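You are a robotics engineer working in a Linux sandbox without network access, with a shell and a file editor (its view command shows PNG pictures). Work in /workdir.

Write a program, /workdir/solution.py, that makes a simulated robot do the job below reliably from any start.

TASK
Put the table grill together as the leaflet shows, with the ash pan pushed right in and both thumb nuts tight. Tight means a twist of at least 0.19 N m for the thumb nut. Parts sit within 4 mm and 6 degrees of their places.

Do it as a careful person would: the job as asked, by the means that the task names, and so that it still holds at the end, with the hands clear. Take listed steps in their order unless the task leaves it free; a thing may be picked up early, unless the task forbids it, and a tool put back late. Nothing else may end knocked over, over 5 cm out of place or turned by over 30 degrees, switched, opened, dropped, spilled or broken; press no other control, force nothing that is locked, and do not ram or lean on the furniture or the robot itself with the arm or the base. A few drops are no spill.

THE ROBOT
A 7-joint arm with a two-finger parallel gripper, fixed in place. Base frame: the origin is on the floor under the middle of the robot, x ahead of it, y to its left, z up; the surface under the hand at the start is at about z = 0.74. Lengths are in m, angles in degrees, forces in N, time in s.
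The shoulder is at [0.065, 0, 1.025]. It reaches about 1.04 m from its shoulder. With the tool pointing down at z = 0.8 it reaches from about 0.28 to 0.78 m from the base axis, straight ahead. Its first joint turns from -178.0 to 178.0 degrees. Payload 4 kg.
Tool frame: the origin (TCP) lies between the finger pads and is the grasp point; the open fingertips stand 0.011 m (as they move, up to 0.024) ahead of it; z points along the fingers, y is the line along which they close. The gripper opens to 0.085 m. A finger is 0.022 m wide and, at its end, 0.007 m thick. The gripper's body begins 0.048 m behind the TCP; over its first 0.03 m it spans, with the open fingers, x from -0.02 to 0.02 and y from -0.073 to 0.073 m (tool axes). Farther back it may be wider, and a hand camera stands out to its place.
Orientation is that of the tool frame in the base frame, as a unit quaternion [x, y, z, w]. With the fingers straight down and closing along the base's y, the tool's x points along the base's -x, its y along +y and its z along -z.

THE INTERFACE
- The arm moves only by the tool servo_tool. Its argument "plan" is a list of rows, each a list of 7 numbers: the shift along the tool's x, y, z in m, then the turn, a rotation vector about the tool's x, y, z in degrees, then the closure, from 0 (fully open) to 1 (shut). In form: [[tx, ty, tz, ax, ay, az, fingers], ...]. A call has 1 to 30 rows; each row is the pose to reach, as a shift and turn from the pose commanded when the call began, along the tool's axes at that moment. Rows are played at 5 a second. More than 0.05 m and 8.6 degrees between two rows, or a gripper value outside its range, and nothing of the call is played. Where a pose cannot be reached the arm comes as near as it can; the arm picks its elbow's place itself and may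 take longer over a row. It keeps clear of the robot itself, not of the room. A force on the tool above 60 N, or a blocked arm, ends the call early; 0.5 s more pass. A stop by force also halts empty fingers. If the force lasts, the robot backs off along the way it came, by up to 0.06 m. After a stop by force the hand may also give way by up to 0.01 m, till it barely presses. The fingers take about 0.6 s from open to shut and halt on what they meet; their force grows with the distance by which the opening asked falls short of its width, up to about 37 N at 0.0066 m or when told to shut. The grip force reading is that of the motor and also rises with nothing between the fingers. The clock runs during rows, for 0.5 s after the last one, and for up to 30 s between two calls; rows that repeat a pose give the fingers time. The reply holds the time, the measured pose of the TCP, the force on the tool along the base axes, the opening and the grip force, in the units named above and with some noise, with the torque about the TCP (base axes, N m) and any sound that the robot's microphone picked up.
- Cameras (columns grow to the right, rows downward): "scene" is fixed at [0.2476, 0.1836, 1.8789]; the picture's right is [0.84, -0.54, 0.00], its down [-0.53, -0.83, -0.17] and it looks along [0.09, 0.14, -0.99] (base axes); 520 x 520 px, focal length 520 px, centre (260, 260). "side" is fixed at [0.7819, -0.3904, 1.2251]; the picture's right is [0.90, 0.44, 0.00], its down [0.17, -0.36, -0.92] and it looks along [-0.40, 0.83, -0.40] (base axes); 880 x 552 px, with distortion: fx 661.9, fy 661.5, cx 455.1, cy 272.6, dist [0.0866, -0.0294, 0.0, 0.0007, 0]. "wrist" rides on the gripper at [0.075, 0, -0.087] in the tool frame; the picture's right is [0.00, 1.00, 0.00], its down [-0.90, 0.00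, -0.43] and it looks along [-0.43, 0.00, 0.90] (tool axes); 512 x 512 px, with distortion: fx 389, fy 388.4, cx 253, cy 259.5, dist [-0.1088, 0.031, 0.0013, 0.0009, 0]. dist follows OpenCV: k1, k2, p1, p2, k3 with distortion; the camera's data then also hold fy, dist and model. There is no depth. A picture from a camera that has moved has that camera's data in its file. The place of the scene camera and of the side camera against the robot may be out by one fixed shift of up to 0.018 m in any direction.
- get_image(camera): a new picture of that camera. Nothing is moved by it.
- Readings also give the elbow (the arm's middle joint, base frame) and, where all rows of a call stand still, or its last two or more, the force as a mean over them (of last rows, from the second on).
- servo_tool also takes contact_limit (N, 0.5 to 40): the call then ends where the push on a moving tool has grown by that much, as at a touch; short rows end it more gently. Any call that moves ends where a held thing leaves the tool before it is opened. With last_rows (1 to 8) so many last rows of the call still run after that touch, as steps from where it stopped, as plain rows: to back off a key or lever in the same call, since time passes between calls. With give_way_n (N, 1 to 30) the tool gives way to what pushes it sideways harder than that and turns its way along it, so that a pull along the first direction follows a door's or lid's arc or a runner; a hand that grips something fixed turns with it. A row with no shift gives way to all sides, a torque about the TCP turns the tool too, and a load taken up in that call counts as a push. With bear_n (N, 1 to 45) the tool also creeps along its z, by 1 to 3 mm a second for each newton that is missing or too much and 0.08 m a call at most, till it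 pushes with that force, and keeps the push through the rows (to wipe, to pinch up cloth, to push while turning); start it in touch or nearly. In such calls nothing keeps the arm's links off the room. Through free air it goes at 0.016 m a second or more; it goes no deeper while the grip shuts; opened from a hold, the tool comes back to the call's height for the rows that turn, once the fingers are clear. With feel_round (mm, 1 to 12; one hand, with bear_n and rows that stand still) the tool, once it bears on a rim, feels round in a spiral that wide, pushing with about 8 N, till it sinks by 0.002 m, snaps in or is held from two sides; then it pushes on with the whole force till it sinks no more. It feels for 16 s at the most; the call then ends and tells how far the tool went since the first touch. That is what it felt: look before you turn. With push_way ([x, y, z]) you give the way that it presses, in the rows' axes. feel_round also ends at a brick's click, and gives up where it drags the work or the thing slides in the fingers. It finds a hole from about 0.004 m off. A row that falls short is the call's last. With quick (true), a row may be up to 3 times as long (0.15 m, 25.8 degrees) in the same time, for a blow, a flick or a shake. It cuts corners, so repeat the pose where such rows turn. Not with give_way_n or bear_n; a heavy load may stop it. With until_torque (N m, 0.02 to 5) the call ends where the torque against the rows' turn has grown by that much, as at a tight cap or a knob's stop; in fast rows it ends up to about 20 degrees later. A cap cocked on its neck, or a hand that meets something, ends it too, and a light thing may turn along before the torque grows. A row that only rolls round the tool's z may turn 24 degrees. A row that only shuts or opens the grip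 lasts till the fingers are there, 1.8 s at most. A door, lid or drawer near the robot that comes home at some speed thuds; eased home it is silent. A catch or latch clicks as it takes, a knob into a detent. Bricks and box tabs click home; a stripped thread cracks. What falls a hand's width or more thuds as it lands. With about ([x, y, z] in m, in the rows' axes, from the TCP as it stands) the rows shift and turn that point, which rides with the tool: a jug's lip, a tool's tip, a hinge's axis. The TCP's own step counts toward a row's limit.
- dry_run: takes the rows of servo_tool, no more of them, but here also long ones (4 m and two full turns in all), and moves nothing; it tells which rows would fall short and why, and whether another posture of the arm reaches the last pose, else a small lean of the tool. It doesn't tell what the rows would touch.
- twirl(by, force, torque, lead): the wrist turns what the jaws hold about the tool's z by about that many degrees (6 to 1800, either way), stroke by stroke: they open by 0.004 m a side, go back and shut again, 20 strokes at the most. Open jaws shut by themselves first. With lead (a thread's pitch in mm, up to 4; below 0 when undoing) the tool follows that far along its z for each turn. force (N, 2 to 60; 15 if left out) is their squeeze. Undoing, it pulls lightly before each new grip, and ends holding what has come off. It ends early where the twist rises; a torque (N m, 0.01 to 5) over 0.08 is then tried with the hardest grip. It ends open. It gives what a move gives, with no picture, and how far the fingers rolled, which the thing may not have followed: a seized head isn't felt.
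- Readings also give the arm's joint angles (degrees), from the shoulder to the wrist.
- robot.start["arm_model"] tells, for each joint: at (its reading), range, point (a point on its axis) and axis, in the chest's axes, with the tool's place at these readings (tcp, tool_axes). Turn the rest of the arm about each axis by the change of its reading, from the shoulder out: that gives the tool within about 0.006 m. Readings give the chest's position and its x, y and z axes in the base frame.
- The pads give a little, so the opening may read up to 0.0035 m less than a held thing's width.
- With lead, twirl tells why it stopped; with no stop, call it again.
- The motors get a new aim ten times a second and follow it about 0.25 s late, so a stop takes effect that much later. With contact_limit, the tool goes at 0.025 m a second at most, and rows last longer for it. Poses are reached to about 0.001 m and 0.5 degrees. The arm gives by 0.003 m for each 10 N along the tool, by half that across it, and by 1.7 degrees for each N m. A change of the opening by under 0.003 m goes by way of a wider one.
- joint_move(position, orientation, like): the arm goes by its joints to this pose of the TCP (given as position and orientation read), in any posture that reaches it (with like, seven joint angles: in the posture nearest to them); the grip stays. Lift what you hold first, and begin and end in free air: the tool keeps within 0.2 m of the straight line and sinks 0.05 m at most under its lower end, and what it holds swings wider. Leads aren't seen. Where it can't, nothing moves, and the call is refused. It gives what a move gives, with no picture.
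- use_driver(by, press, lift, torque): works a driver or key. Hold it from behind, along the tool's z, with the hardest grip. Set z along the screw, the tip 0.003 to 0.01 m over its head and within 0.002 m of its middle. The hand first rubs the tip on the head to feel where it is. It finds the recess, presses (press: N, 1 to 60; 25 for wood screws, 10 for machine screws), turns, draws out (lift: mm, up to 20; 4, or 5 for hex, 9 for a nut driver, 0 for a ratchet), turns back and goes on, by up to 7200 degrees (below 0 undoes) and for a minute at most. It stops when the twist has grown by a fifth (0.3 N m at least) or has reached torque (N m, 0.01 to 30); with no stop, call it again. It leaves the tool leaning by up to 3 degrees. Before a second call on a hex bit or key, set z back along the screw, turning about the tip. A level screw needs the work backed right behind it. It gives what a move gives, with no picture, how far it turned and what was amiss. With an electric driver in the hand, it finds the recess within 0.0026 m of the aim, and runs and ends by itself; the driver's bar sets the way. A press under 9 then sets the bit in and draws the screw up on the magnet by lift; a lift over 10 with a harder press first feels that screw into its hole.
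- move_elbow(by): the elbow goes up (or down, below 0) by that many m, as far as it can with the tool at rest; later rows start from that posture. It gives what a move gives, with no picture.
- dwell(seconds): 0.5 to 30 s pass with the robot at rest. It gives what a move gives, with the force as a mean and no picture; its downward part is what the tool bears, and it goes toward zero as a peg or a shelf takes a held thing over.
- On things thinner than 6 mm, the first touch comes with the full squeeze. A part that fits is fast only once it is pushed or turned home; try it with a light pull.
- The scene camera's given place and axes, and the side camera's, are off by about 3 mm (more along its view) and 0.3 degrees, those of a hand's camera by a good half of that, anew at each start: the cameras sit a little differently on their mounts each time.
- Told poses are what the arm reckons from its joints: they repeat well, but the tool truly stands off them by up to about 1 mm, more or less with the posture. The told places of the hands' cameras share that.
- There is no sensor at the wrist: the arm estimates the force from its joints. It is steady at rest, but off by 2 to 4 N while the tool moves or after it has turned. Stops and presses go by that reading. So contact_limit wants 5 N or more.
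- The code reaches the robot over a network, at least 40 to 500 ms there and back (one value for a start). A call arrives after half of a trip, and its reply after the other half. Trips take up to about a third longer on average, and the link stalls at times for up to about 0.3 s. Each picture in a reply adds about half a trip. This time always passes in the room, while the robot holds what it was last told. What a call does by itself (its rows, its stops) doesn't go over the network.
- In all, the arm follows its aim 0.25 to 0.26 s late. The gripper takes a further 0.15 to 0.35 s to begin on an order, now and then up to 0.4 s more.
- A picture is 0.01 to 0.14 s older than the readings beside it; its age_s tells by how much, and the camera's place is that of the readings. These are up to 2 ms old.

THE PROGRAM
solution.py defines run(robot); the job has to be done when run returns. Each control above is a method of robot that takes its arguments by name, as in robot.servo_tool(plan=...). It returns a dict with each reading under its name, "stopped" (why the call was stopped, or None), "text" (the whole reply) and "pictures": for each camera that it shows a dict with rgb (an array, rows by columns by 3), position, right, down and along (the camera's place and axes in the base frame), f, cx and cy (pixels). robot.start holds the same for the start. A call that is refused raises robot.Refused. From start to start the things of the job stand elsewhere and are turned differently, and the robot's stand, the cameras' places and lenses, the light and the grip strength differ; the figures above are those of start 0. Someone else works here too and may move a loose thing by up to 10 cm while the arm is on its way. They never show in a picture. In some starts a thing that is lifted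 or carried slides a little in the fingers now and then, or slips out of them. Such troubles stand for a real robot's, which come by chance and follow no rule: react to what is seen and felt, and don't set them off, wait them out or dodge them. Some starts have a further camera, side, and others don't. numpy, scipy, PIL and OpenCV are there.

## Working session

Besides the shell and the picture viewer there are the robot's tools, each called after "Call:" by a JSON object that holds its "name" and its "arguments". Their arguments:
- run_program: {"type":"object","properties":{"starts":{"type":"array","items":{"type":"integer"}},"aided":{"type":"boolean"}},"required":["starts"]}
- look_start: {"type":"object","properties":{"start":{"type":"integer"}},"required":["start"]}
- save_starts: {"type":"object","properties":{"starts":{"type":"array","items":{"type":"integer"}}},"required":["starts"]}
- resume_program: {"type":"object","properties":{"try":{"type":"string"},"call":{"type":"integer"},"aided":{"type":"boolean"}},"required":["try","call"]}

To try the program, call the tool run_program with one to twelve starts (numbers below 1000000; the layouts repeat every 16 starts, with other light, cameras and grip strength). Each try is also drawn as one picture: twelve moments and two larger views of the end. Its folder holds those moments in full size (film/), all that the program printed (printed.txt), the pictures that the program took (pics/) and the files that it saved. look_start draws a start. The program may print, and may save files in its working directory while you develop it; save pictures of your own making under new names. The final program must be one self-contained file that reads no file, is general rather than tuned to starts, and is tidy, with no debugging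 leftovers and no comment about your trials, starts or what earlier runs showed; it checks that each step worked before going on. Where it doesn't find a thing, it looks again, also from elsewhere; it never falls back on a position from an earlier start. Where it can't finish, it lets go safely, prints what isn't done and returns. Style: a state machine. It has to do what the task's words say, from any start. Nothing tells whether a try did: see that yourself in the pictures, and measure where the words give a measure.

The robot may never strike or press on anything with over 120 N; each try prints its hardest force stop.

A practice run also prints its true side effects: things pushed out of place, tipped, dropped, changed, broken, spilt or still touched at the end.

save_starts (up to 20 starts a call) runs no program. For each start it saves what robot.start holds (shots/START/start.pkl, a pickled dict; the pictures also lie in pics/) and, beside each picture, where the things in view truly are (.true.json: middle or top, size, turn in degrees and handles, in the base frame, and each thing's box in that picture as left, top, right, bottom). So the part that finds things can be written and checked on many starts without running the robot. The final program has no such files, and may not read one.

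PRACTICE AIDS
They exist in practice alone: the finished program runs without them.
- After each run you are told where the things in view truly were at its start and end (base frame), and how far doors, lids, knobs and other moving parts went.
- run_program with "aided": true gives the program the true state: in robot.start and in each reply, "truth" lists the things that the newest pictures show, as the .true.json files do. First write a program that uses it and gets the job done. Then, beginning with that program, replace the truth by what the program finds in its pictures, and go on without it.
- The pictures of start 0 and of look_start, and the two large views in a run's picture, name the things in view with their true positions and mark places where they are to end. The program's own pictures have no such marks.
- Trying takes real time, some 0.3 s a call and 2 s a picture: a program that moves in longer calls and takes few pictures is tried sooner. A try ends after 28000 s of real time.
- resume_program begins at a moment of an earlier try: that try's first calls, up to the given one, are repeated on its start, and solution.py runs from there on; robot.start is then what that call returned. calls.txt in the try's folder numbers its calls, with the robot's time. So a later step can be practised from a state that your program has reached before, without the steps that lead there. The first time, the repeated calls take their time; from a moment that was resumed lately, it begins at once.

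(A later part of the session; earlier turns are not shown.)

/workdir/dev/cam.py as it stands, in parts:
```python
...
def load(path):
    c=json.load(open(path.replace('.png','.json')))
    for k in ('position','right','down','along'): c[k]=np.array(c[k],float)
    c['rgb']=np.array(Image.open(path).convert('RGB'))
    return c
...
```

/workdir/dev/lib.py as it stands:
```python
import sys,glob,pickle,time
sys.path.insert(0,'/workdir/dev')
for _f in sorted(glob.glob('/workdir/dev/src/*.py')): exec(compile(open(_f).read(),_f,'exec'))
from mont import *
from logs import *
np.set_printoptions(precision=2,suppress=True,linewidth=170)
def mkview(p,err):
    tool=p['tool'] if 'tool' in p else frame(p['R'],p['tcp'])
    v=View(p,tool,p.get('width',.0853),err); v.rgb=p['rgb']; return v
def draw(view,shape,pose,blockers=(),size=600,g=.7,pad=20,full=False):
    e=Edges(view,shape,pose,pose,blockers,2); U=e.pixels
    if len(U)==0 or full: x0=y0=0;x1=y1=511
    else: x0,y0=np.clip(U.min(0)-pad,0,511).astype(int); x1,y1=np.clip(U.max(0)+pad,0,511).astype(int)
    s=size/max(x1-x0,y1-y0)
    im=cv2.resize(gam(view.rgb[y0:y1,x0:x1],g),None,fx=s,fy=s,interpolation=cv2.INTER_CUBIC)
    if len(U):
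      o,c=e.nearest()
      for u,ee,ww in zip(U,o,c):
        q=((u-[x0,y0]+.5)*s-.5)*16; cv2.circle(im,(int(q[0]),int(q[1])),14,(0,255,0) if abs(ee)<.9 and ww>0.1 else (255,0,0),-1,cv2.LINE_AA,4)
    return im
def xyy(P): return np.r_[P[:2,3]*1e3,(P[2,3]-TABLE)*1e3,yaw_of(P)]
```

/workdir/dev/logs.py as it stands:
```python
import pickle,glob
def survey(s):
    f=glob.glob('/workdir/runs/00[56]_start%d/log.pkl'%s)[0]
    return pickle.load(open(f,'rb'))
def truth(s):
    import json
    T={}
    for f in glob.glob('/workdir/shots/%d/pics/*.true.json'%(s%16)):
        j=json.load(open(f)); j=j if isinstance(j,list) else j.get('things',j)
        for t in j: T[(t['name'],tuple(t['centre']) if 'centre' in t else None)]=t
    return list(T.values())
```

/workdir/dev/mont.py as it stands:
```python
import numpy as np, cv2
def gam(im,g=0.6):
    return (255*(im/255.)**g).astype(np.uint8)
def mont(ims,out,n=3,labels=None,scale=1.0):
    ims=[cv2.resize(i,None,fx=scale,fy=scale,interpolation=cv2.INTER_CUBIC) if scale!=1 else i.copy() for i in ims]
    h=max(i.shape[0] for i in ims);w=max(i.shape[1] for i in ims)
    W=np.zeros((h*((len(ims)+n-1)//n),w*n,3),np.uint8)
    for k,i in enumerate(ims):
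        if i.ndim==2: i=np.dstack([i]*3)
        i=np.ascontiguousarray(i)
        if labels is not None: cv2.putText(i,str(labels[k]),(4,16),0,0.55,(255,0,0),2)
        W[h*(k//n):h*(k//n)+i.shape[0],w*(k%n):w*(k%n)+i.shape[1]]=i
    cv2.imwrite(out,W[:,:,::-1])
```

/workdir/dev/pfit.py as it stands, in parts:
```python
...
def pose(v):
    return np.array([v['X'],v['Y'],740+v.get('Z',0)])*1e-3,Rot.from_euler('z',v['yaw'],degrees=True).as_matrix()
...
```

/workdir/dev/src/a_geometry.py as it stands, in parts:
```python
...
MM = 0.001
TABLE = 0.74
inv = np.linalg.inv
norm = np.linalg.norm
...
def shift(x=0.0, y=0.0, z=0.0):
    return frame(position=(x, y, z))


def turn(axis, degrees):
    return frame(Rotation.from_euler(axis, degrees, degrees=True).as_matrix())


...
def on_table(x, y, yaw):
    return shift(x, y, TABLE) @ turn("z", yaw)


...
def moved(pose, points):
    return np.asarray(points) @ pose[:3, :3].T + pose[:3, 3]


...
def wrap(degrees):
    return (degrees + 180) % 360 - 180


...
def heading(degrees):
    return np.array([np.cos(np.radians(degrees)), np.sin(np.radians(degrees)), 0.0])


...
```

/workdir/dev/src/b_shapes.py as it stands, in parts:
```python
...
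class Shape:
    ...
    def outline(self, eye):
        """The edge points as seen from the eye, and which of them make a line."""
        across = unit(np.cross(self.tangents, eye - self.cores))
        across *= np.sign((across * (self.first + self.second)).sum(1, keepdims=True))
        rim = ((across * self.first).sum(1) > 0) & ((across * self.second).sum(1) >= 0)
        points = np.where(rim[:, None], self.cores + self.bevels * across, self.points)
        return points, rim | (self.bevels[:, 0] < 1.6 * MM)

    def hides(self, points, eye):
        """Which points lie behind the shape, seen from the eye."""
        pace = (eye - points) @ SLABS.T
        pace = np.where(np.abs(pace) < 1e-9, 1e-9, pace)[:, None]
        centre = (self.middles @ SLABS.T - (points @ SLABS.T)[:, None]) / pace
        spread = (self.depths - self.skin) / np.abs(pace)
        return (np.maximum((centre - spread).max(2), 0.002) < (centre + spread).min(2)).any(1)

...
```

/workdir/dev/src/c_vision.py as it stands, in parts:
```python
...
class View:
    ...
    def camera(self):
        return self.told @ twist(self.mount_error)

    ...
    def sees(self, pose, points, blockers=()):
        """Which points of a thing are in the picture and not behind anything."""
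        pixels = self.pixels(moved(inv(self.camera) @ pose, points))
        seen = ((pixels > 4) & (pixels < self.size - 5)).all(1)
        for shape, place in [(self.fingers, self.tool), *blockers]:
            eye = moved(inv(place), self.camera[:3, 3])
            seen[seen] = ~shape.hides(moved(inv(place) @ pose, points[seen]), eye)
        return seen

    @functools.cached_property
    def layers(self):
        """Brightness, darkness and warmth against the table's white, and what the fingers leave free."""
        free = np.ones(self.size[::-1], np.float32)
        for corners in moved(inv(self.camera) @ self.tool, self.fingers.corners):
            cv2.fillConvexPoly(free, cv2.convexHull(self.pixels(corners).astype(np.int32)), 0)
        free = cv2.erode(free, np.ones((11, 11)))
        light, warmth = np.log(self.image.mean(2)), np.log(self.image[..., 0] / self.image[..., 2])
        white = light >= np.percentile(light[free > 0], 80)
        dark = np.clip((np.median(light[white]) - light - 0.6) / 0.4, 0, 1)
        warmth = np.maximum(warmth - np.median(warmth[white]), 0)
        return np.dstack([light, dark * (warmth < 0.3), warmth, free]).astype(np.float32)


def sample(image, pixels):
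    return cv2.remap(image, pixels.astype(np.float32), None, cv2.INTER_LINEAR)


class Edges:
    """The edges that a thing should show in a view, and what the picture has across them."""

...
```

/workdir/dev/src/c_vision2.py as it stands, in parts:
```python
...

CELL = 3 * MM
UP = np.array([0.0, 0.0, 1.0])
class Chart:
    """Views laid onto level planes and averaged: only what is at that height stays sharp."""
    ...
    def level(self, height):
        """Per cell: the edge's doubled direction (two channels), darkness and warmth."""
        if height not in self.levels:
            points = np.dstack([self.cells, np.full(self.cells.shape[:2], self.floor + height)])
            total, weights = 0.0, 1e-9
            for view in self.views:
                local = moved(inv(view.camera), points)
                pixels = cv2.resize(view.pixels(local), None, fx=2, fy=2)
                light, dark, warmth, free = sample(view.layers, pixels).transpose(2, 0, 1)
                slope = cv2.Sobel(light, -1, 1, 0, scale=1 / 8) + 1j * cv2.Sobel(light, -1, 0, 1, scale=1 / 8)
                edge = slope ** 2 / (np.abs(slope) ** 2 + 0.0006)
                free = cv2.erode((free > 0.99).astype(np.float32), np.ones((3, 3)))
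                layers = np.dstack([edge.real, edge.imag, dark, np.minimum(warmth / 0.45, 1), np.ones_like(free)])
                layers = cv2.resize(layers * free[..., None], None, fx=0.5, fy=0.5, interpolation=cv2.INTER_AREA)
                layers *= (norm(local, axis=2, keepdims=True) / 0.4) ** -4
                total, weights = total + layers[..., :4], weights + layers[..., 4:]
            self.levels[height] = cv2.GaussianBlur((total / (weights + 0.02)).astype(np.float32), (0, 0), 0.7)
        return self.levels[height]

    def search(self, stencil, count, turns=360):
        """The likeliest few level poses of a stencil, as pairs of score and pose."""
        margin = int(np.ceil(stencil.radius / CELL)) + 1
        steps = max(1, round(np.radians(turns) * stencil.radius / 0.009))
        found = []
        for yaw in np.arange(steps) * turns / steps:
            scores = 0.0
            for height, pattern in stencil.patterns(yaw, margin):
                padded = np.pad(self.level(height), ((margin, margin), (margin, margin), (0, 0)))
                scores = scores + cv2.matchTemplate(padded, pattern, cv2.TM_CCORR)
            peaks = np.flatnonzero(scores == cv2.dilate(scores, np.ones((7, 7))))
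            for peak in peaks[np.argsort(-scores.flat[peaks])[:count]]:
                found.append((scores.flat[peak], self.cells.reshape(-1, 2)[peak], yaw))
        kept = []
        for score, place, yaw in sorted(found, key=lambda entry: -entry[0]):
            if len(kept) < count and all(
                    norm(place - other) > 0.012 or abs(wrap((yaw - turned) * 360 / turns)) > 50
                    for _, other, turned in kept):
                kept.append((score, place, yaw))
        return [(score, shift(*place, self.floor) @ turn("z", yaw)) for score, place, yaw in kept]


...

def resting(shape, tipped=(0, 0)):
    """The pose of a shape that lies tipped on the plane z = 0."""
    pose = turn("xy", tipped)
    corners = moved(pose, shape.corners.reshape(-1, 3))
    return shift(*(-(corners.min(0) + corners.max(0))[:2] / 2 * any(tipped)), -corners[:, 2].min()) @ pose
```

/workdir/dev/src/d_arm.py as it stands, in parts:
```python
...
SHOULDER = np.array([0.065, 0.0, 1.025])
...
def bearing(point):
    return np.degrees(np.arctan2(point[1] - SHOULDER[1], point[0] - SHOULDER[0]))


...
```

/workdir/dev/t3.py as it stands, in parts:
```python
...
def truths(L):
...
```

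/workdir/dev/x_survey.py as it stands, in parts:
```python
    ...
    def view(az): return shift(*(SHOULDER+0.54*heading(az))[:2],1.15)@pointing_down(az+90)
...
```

```bash
cd /workdir/dev; python3 - <<'E'
f='/workdir/dev/src/c_vision2.py'; s=open(f).read()
a=s.index('    def search('); b=s.index('def resting')
s=s[:a]+'''    def scores(self, stencil, yaw):
        """How well the stencil, turned by yaw, suits each cell."""
        rows, columns = self.cells.shape[:2]
        margin = int(reach_of(stencil) / CELL) + 2
        total = np.zeros((rows + 2 * margin, columns + 2 * margin), np.float32)
        for height, weight, points in stencil:
            weight = np.r_[turn("z", 2 * yaw)[:2, :2] @ weight[:2], weight[2:]]
            layer = cv2.transform(self.level(height), weight[None])
            for x, y in margin - np.rint(points @ turn("z", yaw)[:2, :2].T / CELL).astype(int):
                total[y:y + rows, x:x + columns] += layer
        return total[margin:-margin, margin:-margin].copy()

    def search(self, stencil, count, turns=360):
        """The likeliest few level poses of a stencil, as pairs of score and pose."""
        steps = max(1, round(np.radians(turns) * reach_of(stencil) / 0.011))
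        found = []
        for yaw in np.arange(steps) * turns / steps:
            scores = self.scores(stencil, yaw)
            peaks = np.flatnonzero((scores == cv2.dilate(scores, np.ones((7, 7)))) & (scores > 0.1))
            for peak in peaks[np.argsort(-scores.flat[peaks])[:count]]:
                found.append((scores.flat[peak], self.cells.reshape(-1, 2)[peak], yaw))
        kept = []
        for score, place, yaw in sorted(found, key=lambda entry: -entry[0]):
            if len(kept) < count and all(
                    norm(place - other) > 0.012 or abs(wrap((yaw - turned) * 360 / turns)) > 50
                    for _, other, turned in kept):
                kept.append((score, place, yaw))
        return [(score, shift(*place, self.floor) @ turn("z", yaw)) for score, place, yaw in kept]


def reach_of(stencil):
    return max(norm(points, axis=1).max() for _, _, points in stencil)


def grouped(points, weights, most):
    """A stencil: some of the points, in groups of one height and one weight per channel."""
    kept = np.random.default_rng(0).permutation(len(points))[:most]
    keys = np.c_[np.round(points[:, 2] / 0.006) * 0.006, np.round(weights, 1)][kept] + 0.0
    return [(key[0], key[1:] / len(kept), points[kept][(keys == key).all(1), :2])
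            for key in np.unique(keys, axis=0)]


def along(tangents):
    """Weights that answer to edges along level tangents."""
    doubled = -(tangents[:, 0] + 1j * tangents[:, 1]) ** 2
    return np.c_[doubled.real, doubled.imag, np.zeros((len(tangents), 2))]


@functools.lru_cache(maxsize=None)
def stencil_of(shape, tipped=(0, 0)):
    """How a shape looks from above when it lies tipped by so many degrees about its x and y."""
    rest = resting(shape, tipped)
    above = moved(inv(rest), 9 * UP)
    points, drawn = shape.outline(above)
    drawn &= ~shape.hides(points, above) & (np.abs(shape.tangents @ rest[2, :3]) < 0.1)
    drawn &= (shape.first + shape.second) @ rest[2, :3] > 0
    edges, tangents = moved(rest, points[drawn]), shape.tangents[drawn] @ rest[:3, :3].T
    bands = np.round(edges[:, 2] / 0.006)
    usual = (bands[:, None] == bands).mean(1) > 0.07
    upright = np.abs(tangents[:, 0]) > 0.7
    stencil = [group for chosen in (upright, ~upright) for group in grouped(
        edges[usual & chosen], along(tangents[usual & chosen]) * (0.25 + 0.5 * chosen[usual].mean()),
        round(40 + 60 * chosen[usual].mean()))]
    levels = np.array([height for height, _, _ in stencil])

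    corners = moved(rest, shape.corners)
    low, high = corners.min(1), corners.max(1)
    spans = (np.arange(a - 0.02, b + 0.02, 0.002) for a, b in zip(low.min(0)[:2], high.max(0)[:2]))
    cells = np.array(list(itertools.product(*spans)))
    outside = np.maximum(low[:, :2] - cells[:, None], cells[:, None] - high[:, :2]).max(2)
    tops = np.where(outside < -0.002, high[:, 2], -1)
    paints, heights = np.array(shape.paints)[tops.argmax(1)], tops.max(1)
    cells = np.c_[cells, levels[np.abs(heights[:, None] - levels).argmin(1)]]
    ring = (outside.min(1) > 0.012) & (outside.min(1) < 0.02)
    dark, warm = (heights > 0) & (paints == "black"), (heights > 0) & np.isin(paints, ("wood", "brass"))
    for chosen, tint in ((ring, (-0.3, -0.4)), (dark, (0.4, 0)), (warm, (-0.2, 0.4)), ((heights > 0) & ~warm, (0, -0.3))):
        stencil += grouped(cells[chosen], np.tile((0, 0, *tint), (chosen.sum(), 1)), 30)
    return stencil


'''+s[b:]
open(f,'w').write(s)
E
cat > t4.py <<'E'
from t3 import *
ims=[]
for s in (16,):
    L=survey(s); T=truths(L); err=np.zeros(6); V=[mkview(p,err) for p in L[:-1]]
    sc=L[-1]; c=sc['position']+sc['along']*(TABLE-sc['position'][2])/sc['along'][2]; b0=bearing(c)
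    V=[v for v in V if abs(bearing(v.tool[:3,3])-b0+10)<75]
    pts=np.array([SHOULDER[:2]+r*heading(b0+a)[:2] for r in (.25,.95) for a in range(-65,66,5)])
    t=time.time(); C=Chart(V,pts.min(0),pts.max(0)); print(C.cells.shape)
    for h in (0.006,.024,.048,.096):
        t=time.time(); l=C.level(h); print(time.time()-t); e=l[...,0]+1j*l[...,1]
        hsv=np.dstack([(np.angle(e)+np.pi)/2/np.pi*179,e.real*0+200,np.clip(abs(e)*400,0,255)]).astype(np.uint8)
        ims.append(cv2.cvtColor(hsv,cv2.COLOR_HSV2RGB)[::-1]); 
    ims.append((np.dstack([l[...,3],l[...,2],l[...,2]])*255).astype(np.uint8)[::-1]); l=C.level(.006);ims.append((np.dstack([l[...,3],l[...,2],l[...,2]])*255).astype(np.uint8)[::-1])
    t=time.time(); C.scores(stencil_of(GRID),10);t=time.time(); C.scores(stencil_of(GRID),10); print(time.time()-t)
mont(ims,'/tmp/m0.png',3,scale=1.3)
E
python3 t4.py; python3 t3.py 16
```

```text
(396, 454, 2)
1.2747917175292969
0.7732980251312256
0.8862826824188232
0.9060745239257812
0.0489354133605957
== 16 bearings rel [-38.   2.  44.]
grill fire box   0.77/0.64(1) *0.76/0.75(1)  0.48/0.35(28)  0.44/0.41(29)
ash pan         *0.83/0.64(1)  0.53/0.40(592)  0.49/0.38(570)  0.46/0.39(8)
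coal grate      *0.76/0.69(1)  0.52/0.49(34)  0.32/0.29(13)  0.29/0.27(321)
cooking grid     0.28/0.38(157)  0.28/0.33(167) *0.18/0.59(2)  0.15/0.45(24)
wind shield      0.48/0.39(269) *0.39/0.58(1)  0.30/0.33(32)  0.27/0.44(331)
fire brick      *0.65/0.58(1) *0.63/0.55(1)  0.54/0.57(192)  0.50/0.24(17)  0.43/0.55(172)
grill handle    *0.67/0.64(2) *0.65/0.70(1)  0.52/0.25(63)  0.41/0.20(309)  0.40/0.19(279)
thumb nut       *0.72/0.73(2) *0.66/0.74(1)  0.46/0.43(232)  0.38/0.35(446)  0.38/0.31(205)
36.6
```

View /tmp/m0.png

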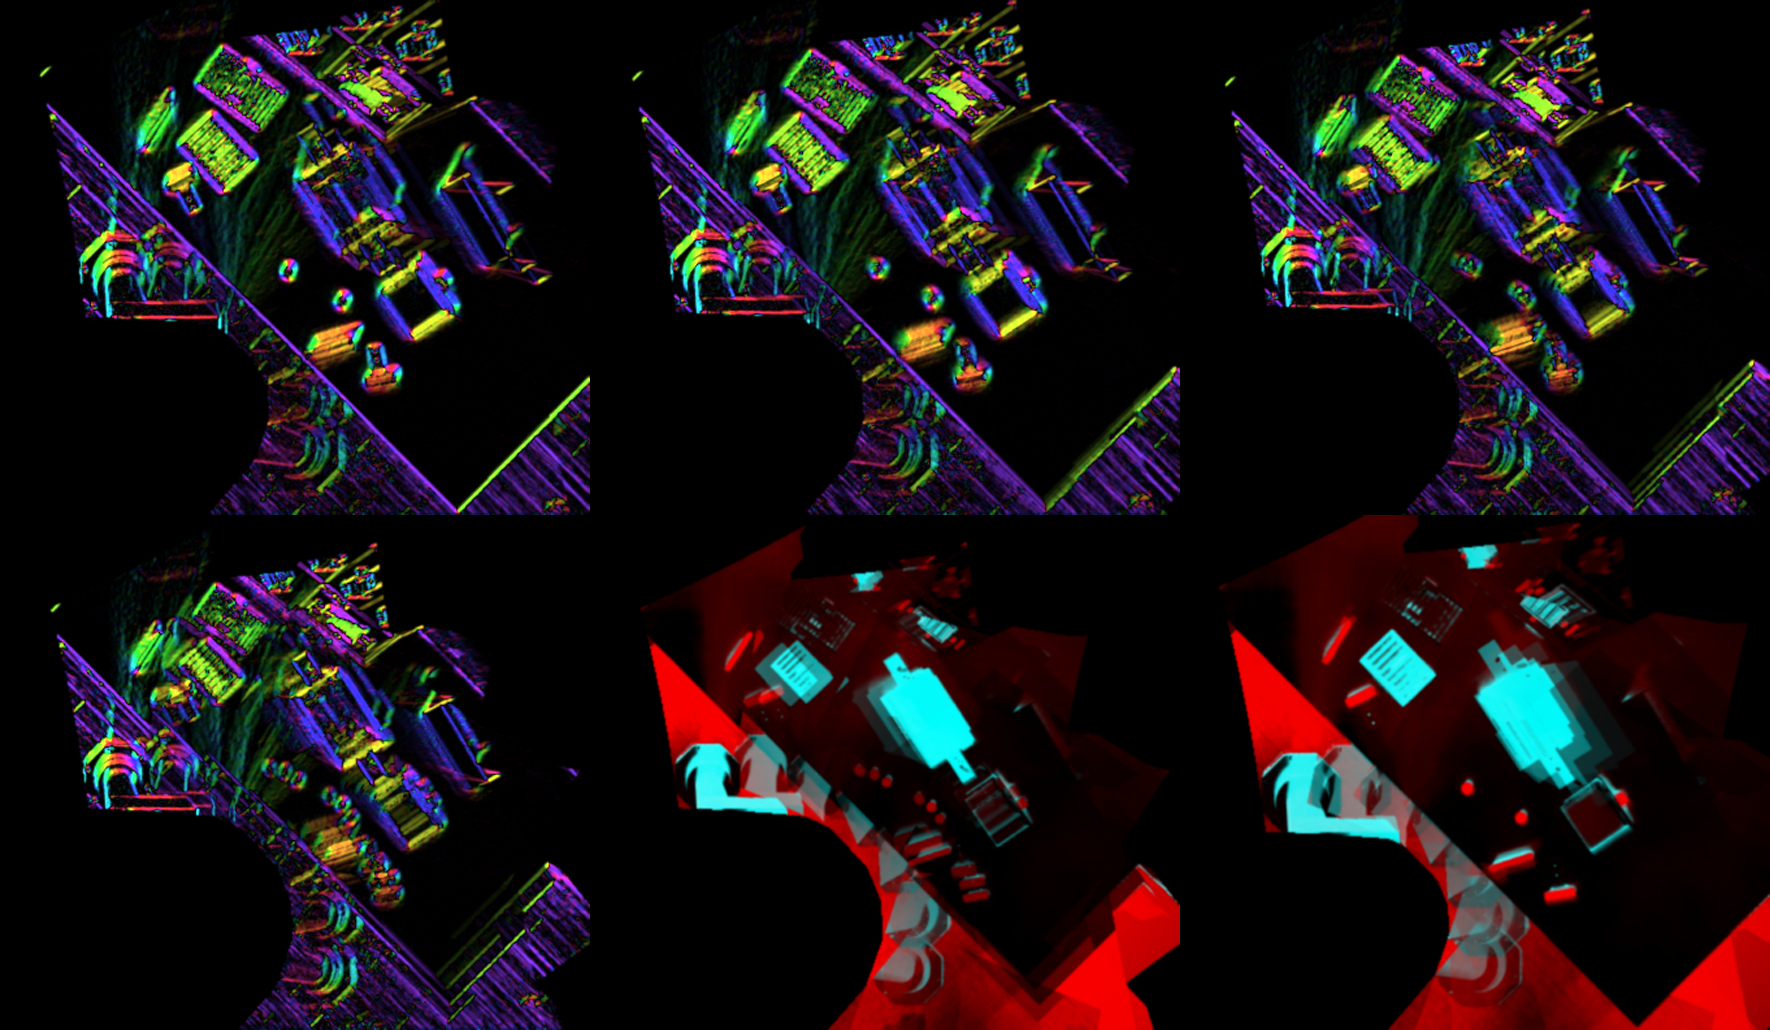

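```bash
cd /workdir/dev; python3 - <<'E'
f='/workdir/dev/src/c_vision.py'; s=open(f).read()
a=s.index('    @functools.cached_property'); b=s.index('def sample')
s=s[:a]+'''    @functools.cached_property
    def layers(self):
        """Edge directions (three channels), darkness, warmth, and what the fingers leave free."""
        free = np.ones(self.size[::-1], np.float32)
        for corners in moved(inv(self.camera) @ self.tool, self.fingers.corners):
            cv2.fillConvexPoly(free, cv2.convexHull(self.pixels(corners).astype(np.int32)), 0)
        free = cv2.erode(free, np.ones((7, 7)), borderValue=0)
        light, warmth = np.log(self.image.mean(2)), np.log(self.image[..., 0] / self.image[..., 2])
        white = light >= np.percentile(light[free > 0], 80)
        warmth = np.clip((warmth - np.median(warmth[white]) - 0.15) / 0.25, 0, 1)
        dark = np.clip((np.median(light[white]) - light - 0.6) / 0.4, 0, 1) * (1 - warmth)
        dx, dy = cv2.Sobel(light, -1, 1, 0, scale=1 / 8), cv2.Sobel(light, -1, 0, 1, scale=1 / 8)
        ridge = cv2.Canny((4000 * dx).astype(np.int16), (4000 * dy).astype(np.int16), 30, 30, L2gradient=True) > 0
        blur = 0.003 * self.focal[0] / (1.15 * (self.camera[2, 3] - TABLE))
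        edges = np.dstack([dx * dx, dx * dy, dy * dy]) * (2.5 * blur * ridge / (dx * dx + dy * dy + 0.0005))[..., None]
        layers = np.dstack([edges, dark, warmth, np.ones_like(free)]) * free[..., None]
        return cv2.GaussianBlur(layers.astype(np.float32), (0, 0), blur)


'''+s[b:]
open(f,'w').write(s)
f='/workdir/dev/src/c_vision2.py'; s=open(f).read()
s=s.replace("CELL = 3 * MM","CELL = 4 * MM")
a=s.index('                local = moved(inv(view.camera)'); b=s.index('        return self.levels[height]')
s=s[:a]+'''                relative = inv(view.camera).astype(np.float32)
                local = cv2.transform(points, relative[:3])
                pixels = view.pixels(local).astype(np.float32)
                xx, xy, yy, dark, warmth, free = sample(view.layers, pixels).transpose(2, 0, 1)
                (u_y, v_y), (u_x, v_x) = (slope.transpose(2, 0, 1) for slope in np.gradient(pixels, axis=(0, 1)))
                u, v = u_x + 1j * u_y, v_x + 1j * v_y
                edge = xx * u * u + 2 * xy * u * v + yy * v * v
                size = xx * np.abs(u) ** 2 + 2 * xy * (u * v.conj()).real + yy * np.abs(v) ** 2
                edge *= np.minimum(xx + yy, 1) / (size + 1e-6)
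                nearness = (0.16 / (local ** 2).sum(2, keepdims=True)) ** 2
                layers = np.dstack([edge.real, edge.imag, dark, warmth, free]) * nearness
                total, weights = total + layers[..., :4], weights + layers[..., 4:]
            self.levels[height] = (total / (weights + 0.02)).astype(np.float32)
'''+s[b:]
s=s.replace("self.floor + height)])\n","self.floor + height)]).astype(np.float32)\n")
s=s.replace('''def search(self, stencil, count, turns=360):
        """The likeliest few level poses of a stencil, as pairs of score and pose."""
''','''def search(self, stencil, count, turns=360, allowed=True):
        """The likeliest few level poses of a stencil, as pairs of score and pose."""
''').replace("scores = self.scores(stencil, yaw)","scores = self.scores(stencil, yaw) * np.float32(allowed)").replace("/ 0.011))","/ 0.012))").replace("np.ones((7, 7)))) & (scores","np.ones((5, 5)))) & (scores")
open(f,'w').write(s)
E
python3 t4.py; python3 t3.py 16; python3 - <<'E'
from lib import *
import json
for s in range(16):
    for f in glob.glob('/workdir/shots/%d/pics/*.true.json'%s):
        for t in json.load(open(f)) if isinstance(json.load(open(f)),list) else json.load(open(f))['things']:
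            if 'leaf' in t['name'] or 'card' in t['name']: print(s,t)
for s in range(16,32):
    o=None
    for p in survey(s):
        for t in p['truth'] or []:
            if 'leaf' in t['name']: o=t
    print(s,o)
E
```

```text
(297, 340, 2)
0.7591431140899658
0.22173714637756348
0.22505569458007812
0.11740398406982422
0.033472537994384766
== 16 bearings rel [-38.   2.  44.]
grill fire box  *0.94/0.75(1)  0.88/0.64(1)  0.65/0.35(28)  0.62/0.41(29)
ash pan         *1.02/0.64(1)  0.69/0.35(578)  0.55/0.51(26)  0.53/0.27(572)
coal grate      *0.99/0.69(1)  0.64/0.40(52)  0.52/0.29(16)  0.51/0.41(154)
cooking grid    *0.52/0.59(2)  0.49/0.35(162)  0.46/0.51(14)  0.45/0.33(150)
wind shield     *0.61/0.57(1)  0.56/0.39(267)  0.44/0.33(32)  0.42/0.33(388)
fire brick      *0.86/0.56(1) *0.74/0.56(1)  0.70/0.57(192)  0.62/0.56(172)  0.61/0.50(153)
grill handle    *0.86/0.71(1) *0.80/0.64(2)  0.60/0.36(65)  0.55/0.25(63)  0.48/0.17(308)
thumb nut       *0.75/0.73(2) *0.67/0.75(2)  0.55/0.38(233)  0.46/0.38(445)  0.44/0.35(334)
16.1
16 None
17 None
18 None
19 None
20 None
21 None
22 None
23 None
24 {'name': 'table grill leaflet', 'centre': [0.529, 0.703, 0.873], 'size': [0.42, 0.193, 0.265], 'yaw': -44.0, 'tilt': 0, 'foot_top_z': [0.74, 1.005]}
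25 None
26 None
27 None
28 None
29 None
30 None
31 {'name': 'table grill leaflet', 'centre': [0.473, 0.703, 0.873], 'size': [0.42, 0.193, 0.265], 'yaw': -49.0, 'tilt': 0, 'foot_top_z': [0.74, 1.005]}
```

View /tmp/m0.png

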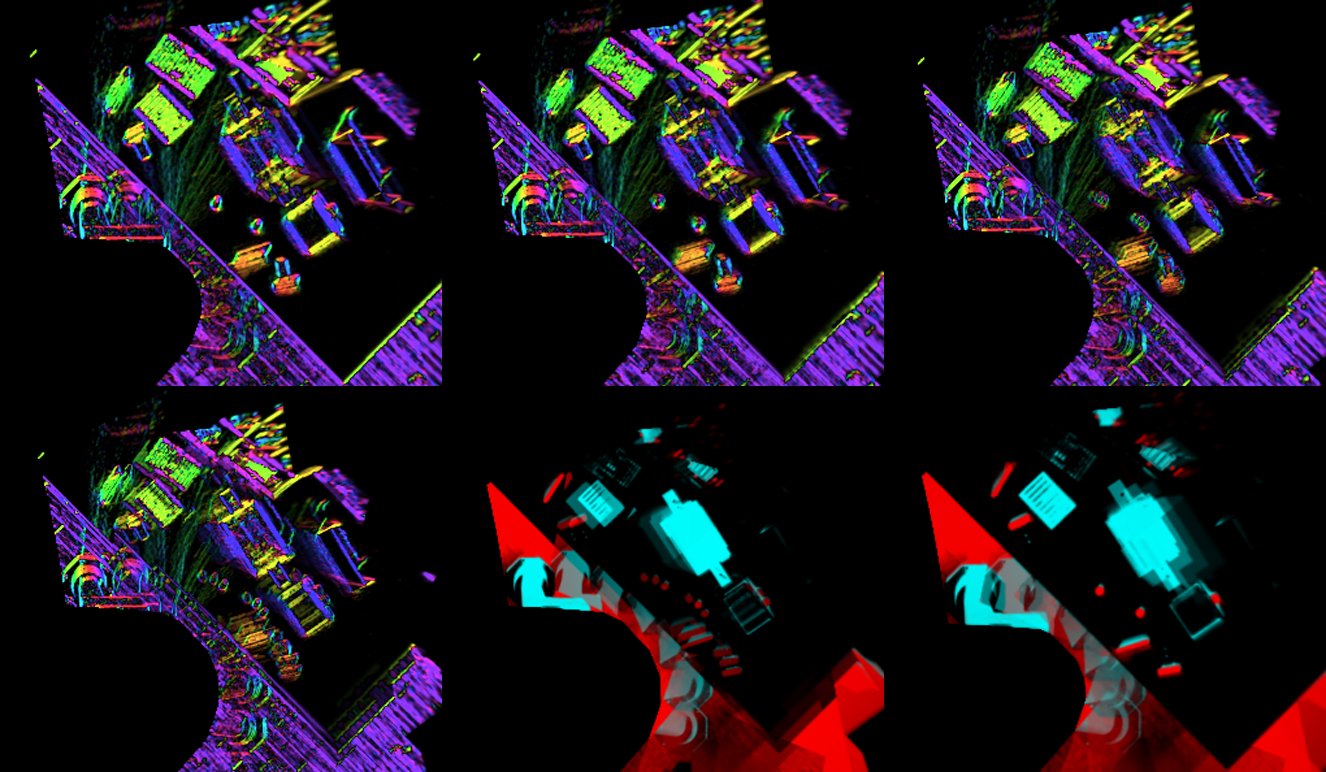

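```bash
cd /workdir/dev; cat > t5.py <<'E'
from t3 import *
ims=[]
for s,(x,y,a) in ((24,(.529,.703,-44)),(31,(.473,.703,-49))):
    L=survey(s); err=np.zeros(6); V=[mkview(p,err) for p in L[:-1]]
    F=on_table(x,y,a)@shift(y=-.0965)@turn('x',62)
    u,v=np.meshgrid(np.arange(-240,240,.7),np.arange(320,-40,-.7)); P=np.dstack([u,v,u*0])*MM
    V=sorted(V,key=lambda w:-w.sees(F,P[::20,::20].reshape(-1,3)).mean())[:2]
    for w in V:
        im=sample(w.rgb,w.pixels(moved(inv(w.camera)@F,P)))
        for X in range(-200,201,50): cv2.line(im,(int((X+240)/.7),0),(int((X+240)/.7),600),(0,0,255),1)
        for Y in range(0,301,50): cv2.line(im,(0,int((320-Y)/.7)),(700,int((320-Y)/.7)),(0,0,255),1)
        ims.append(im)
mont(ims,'/tmp/m0.png',2,scale=1.2)
E
python3 t5.py
```

```text
(no output)
```

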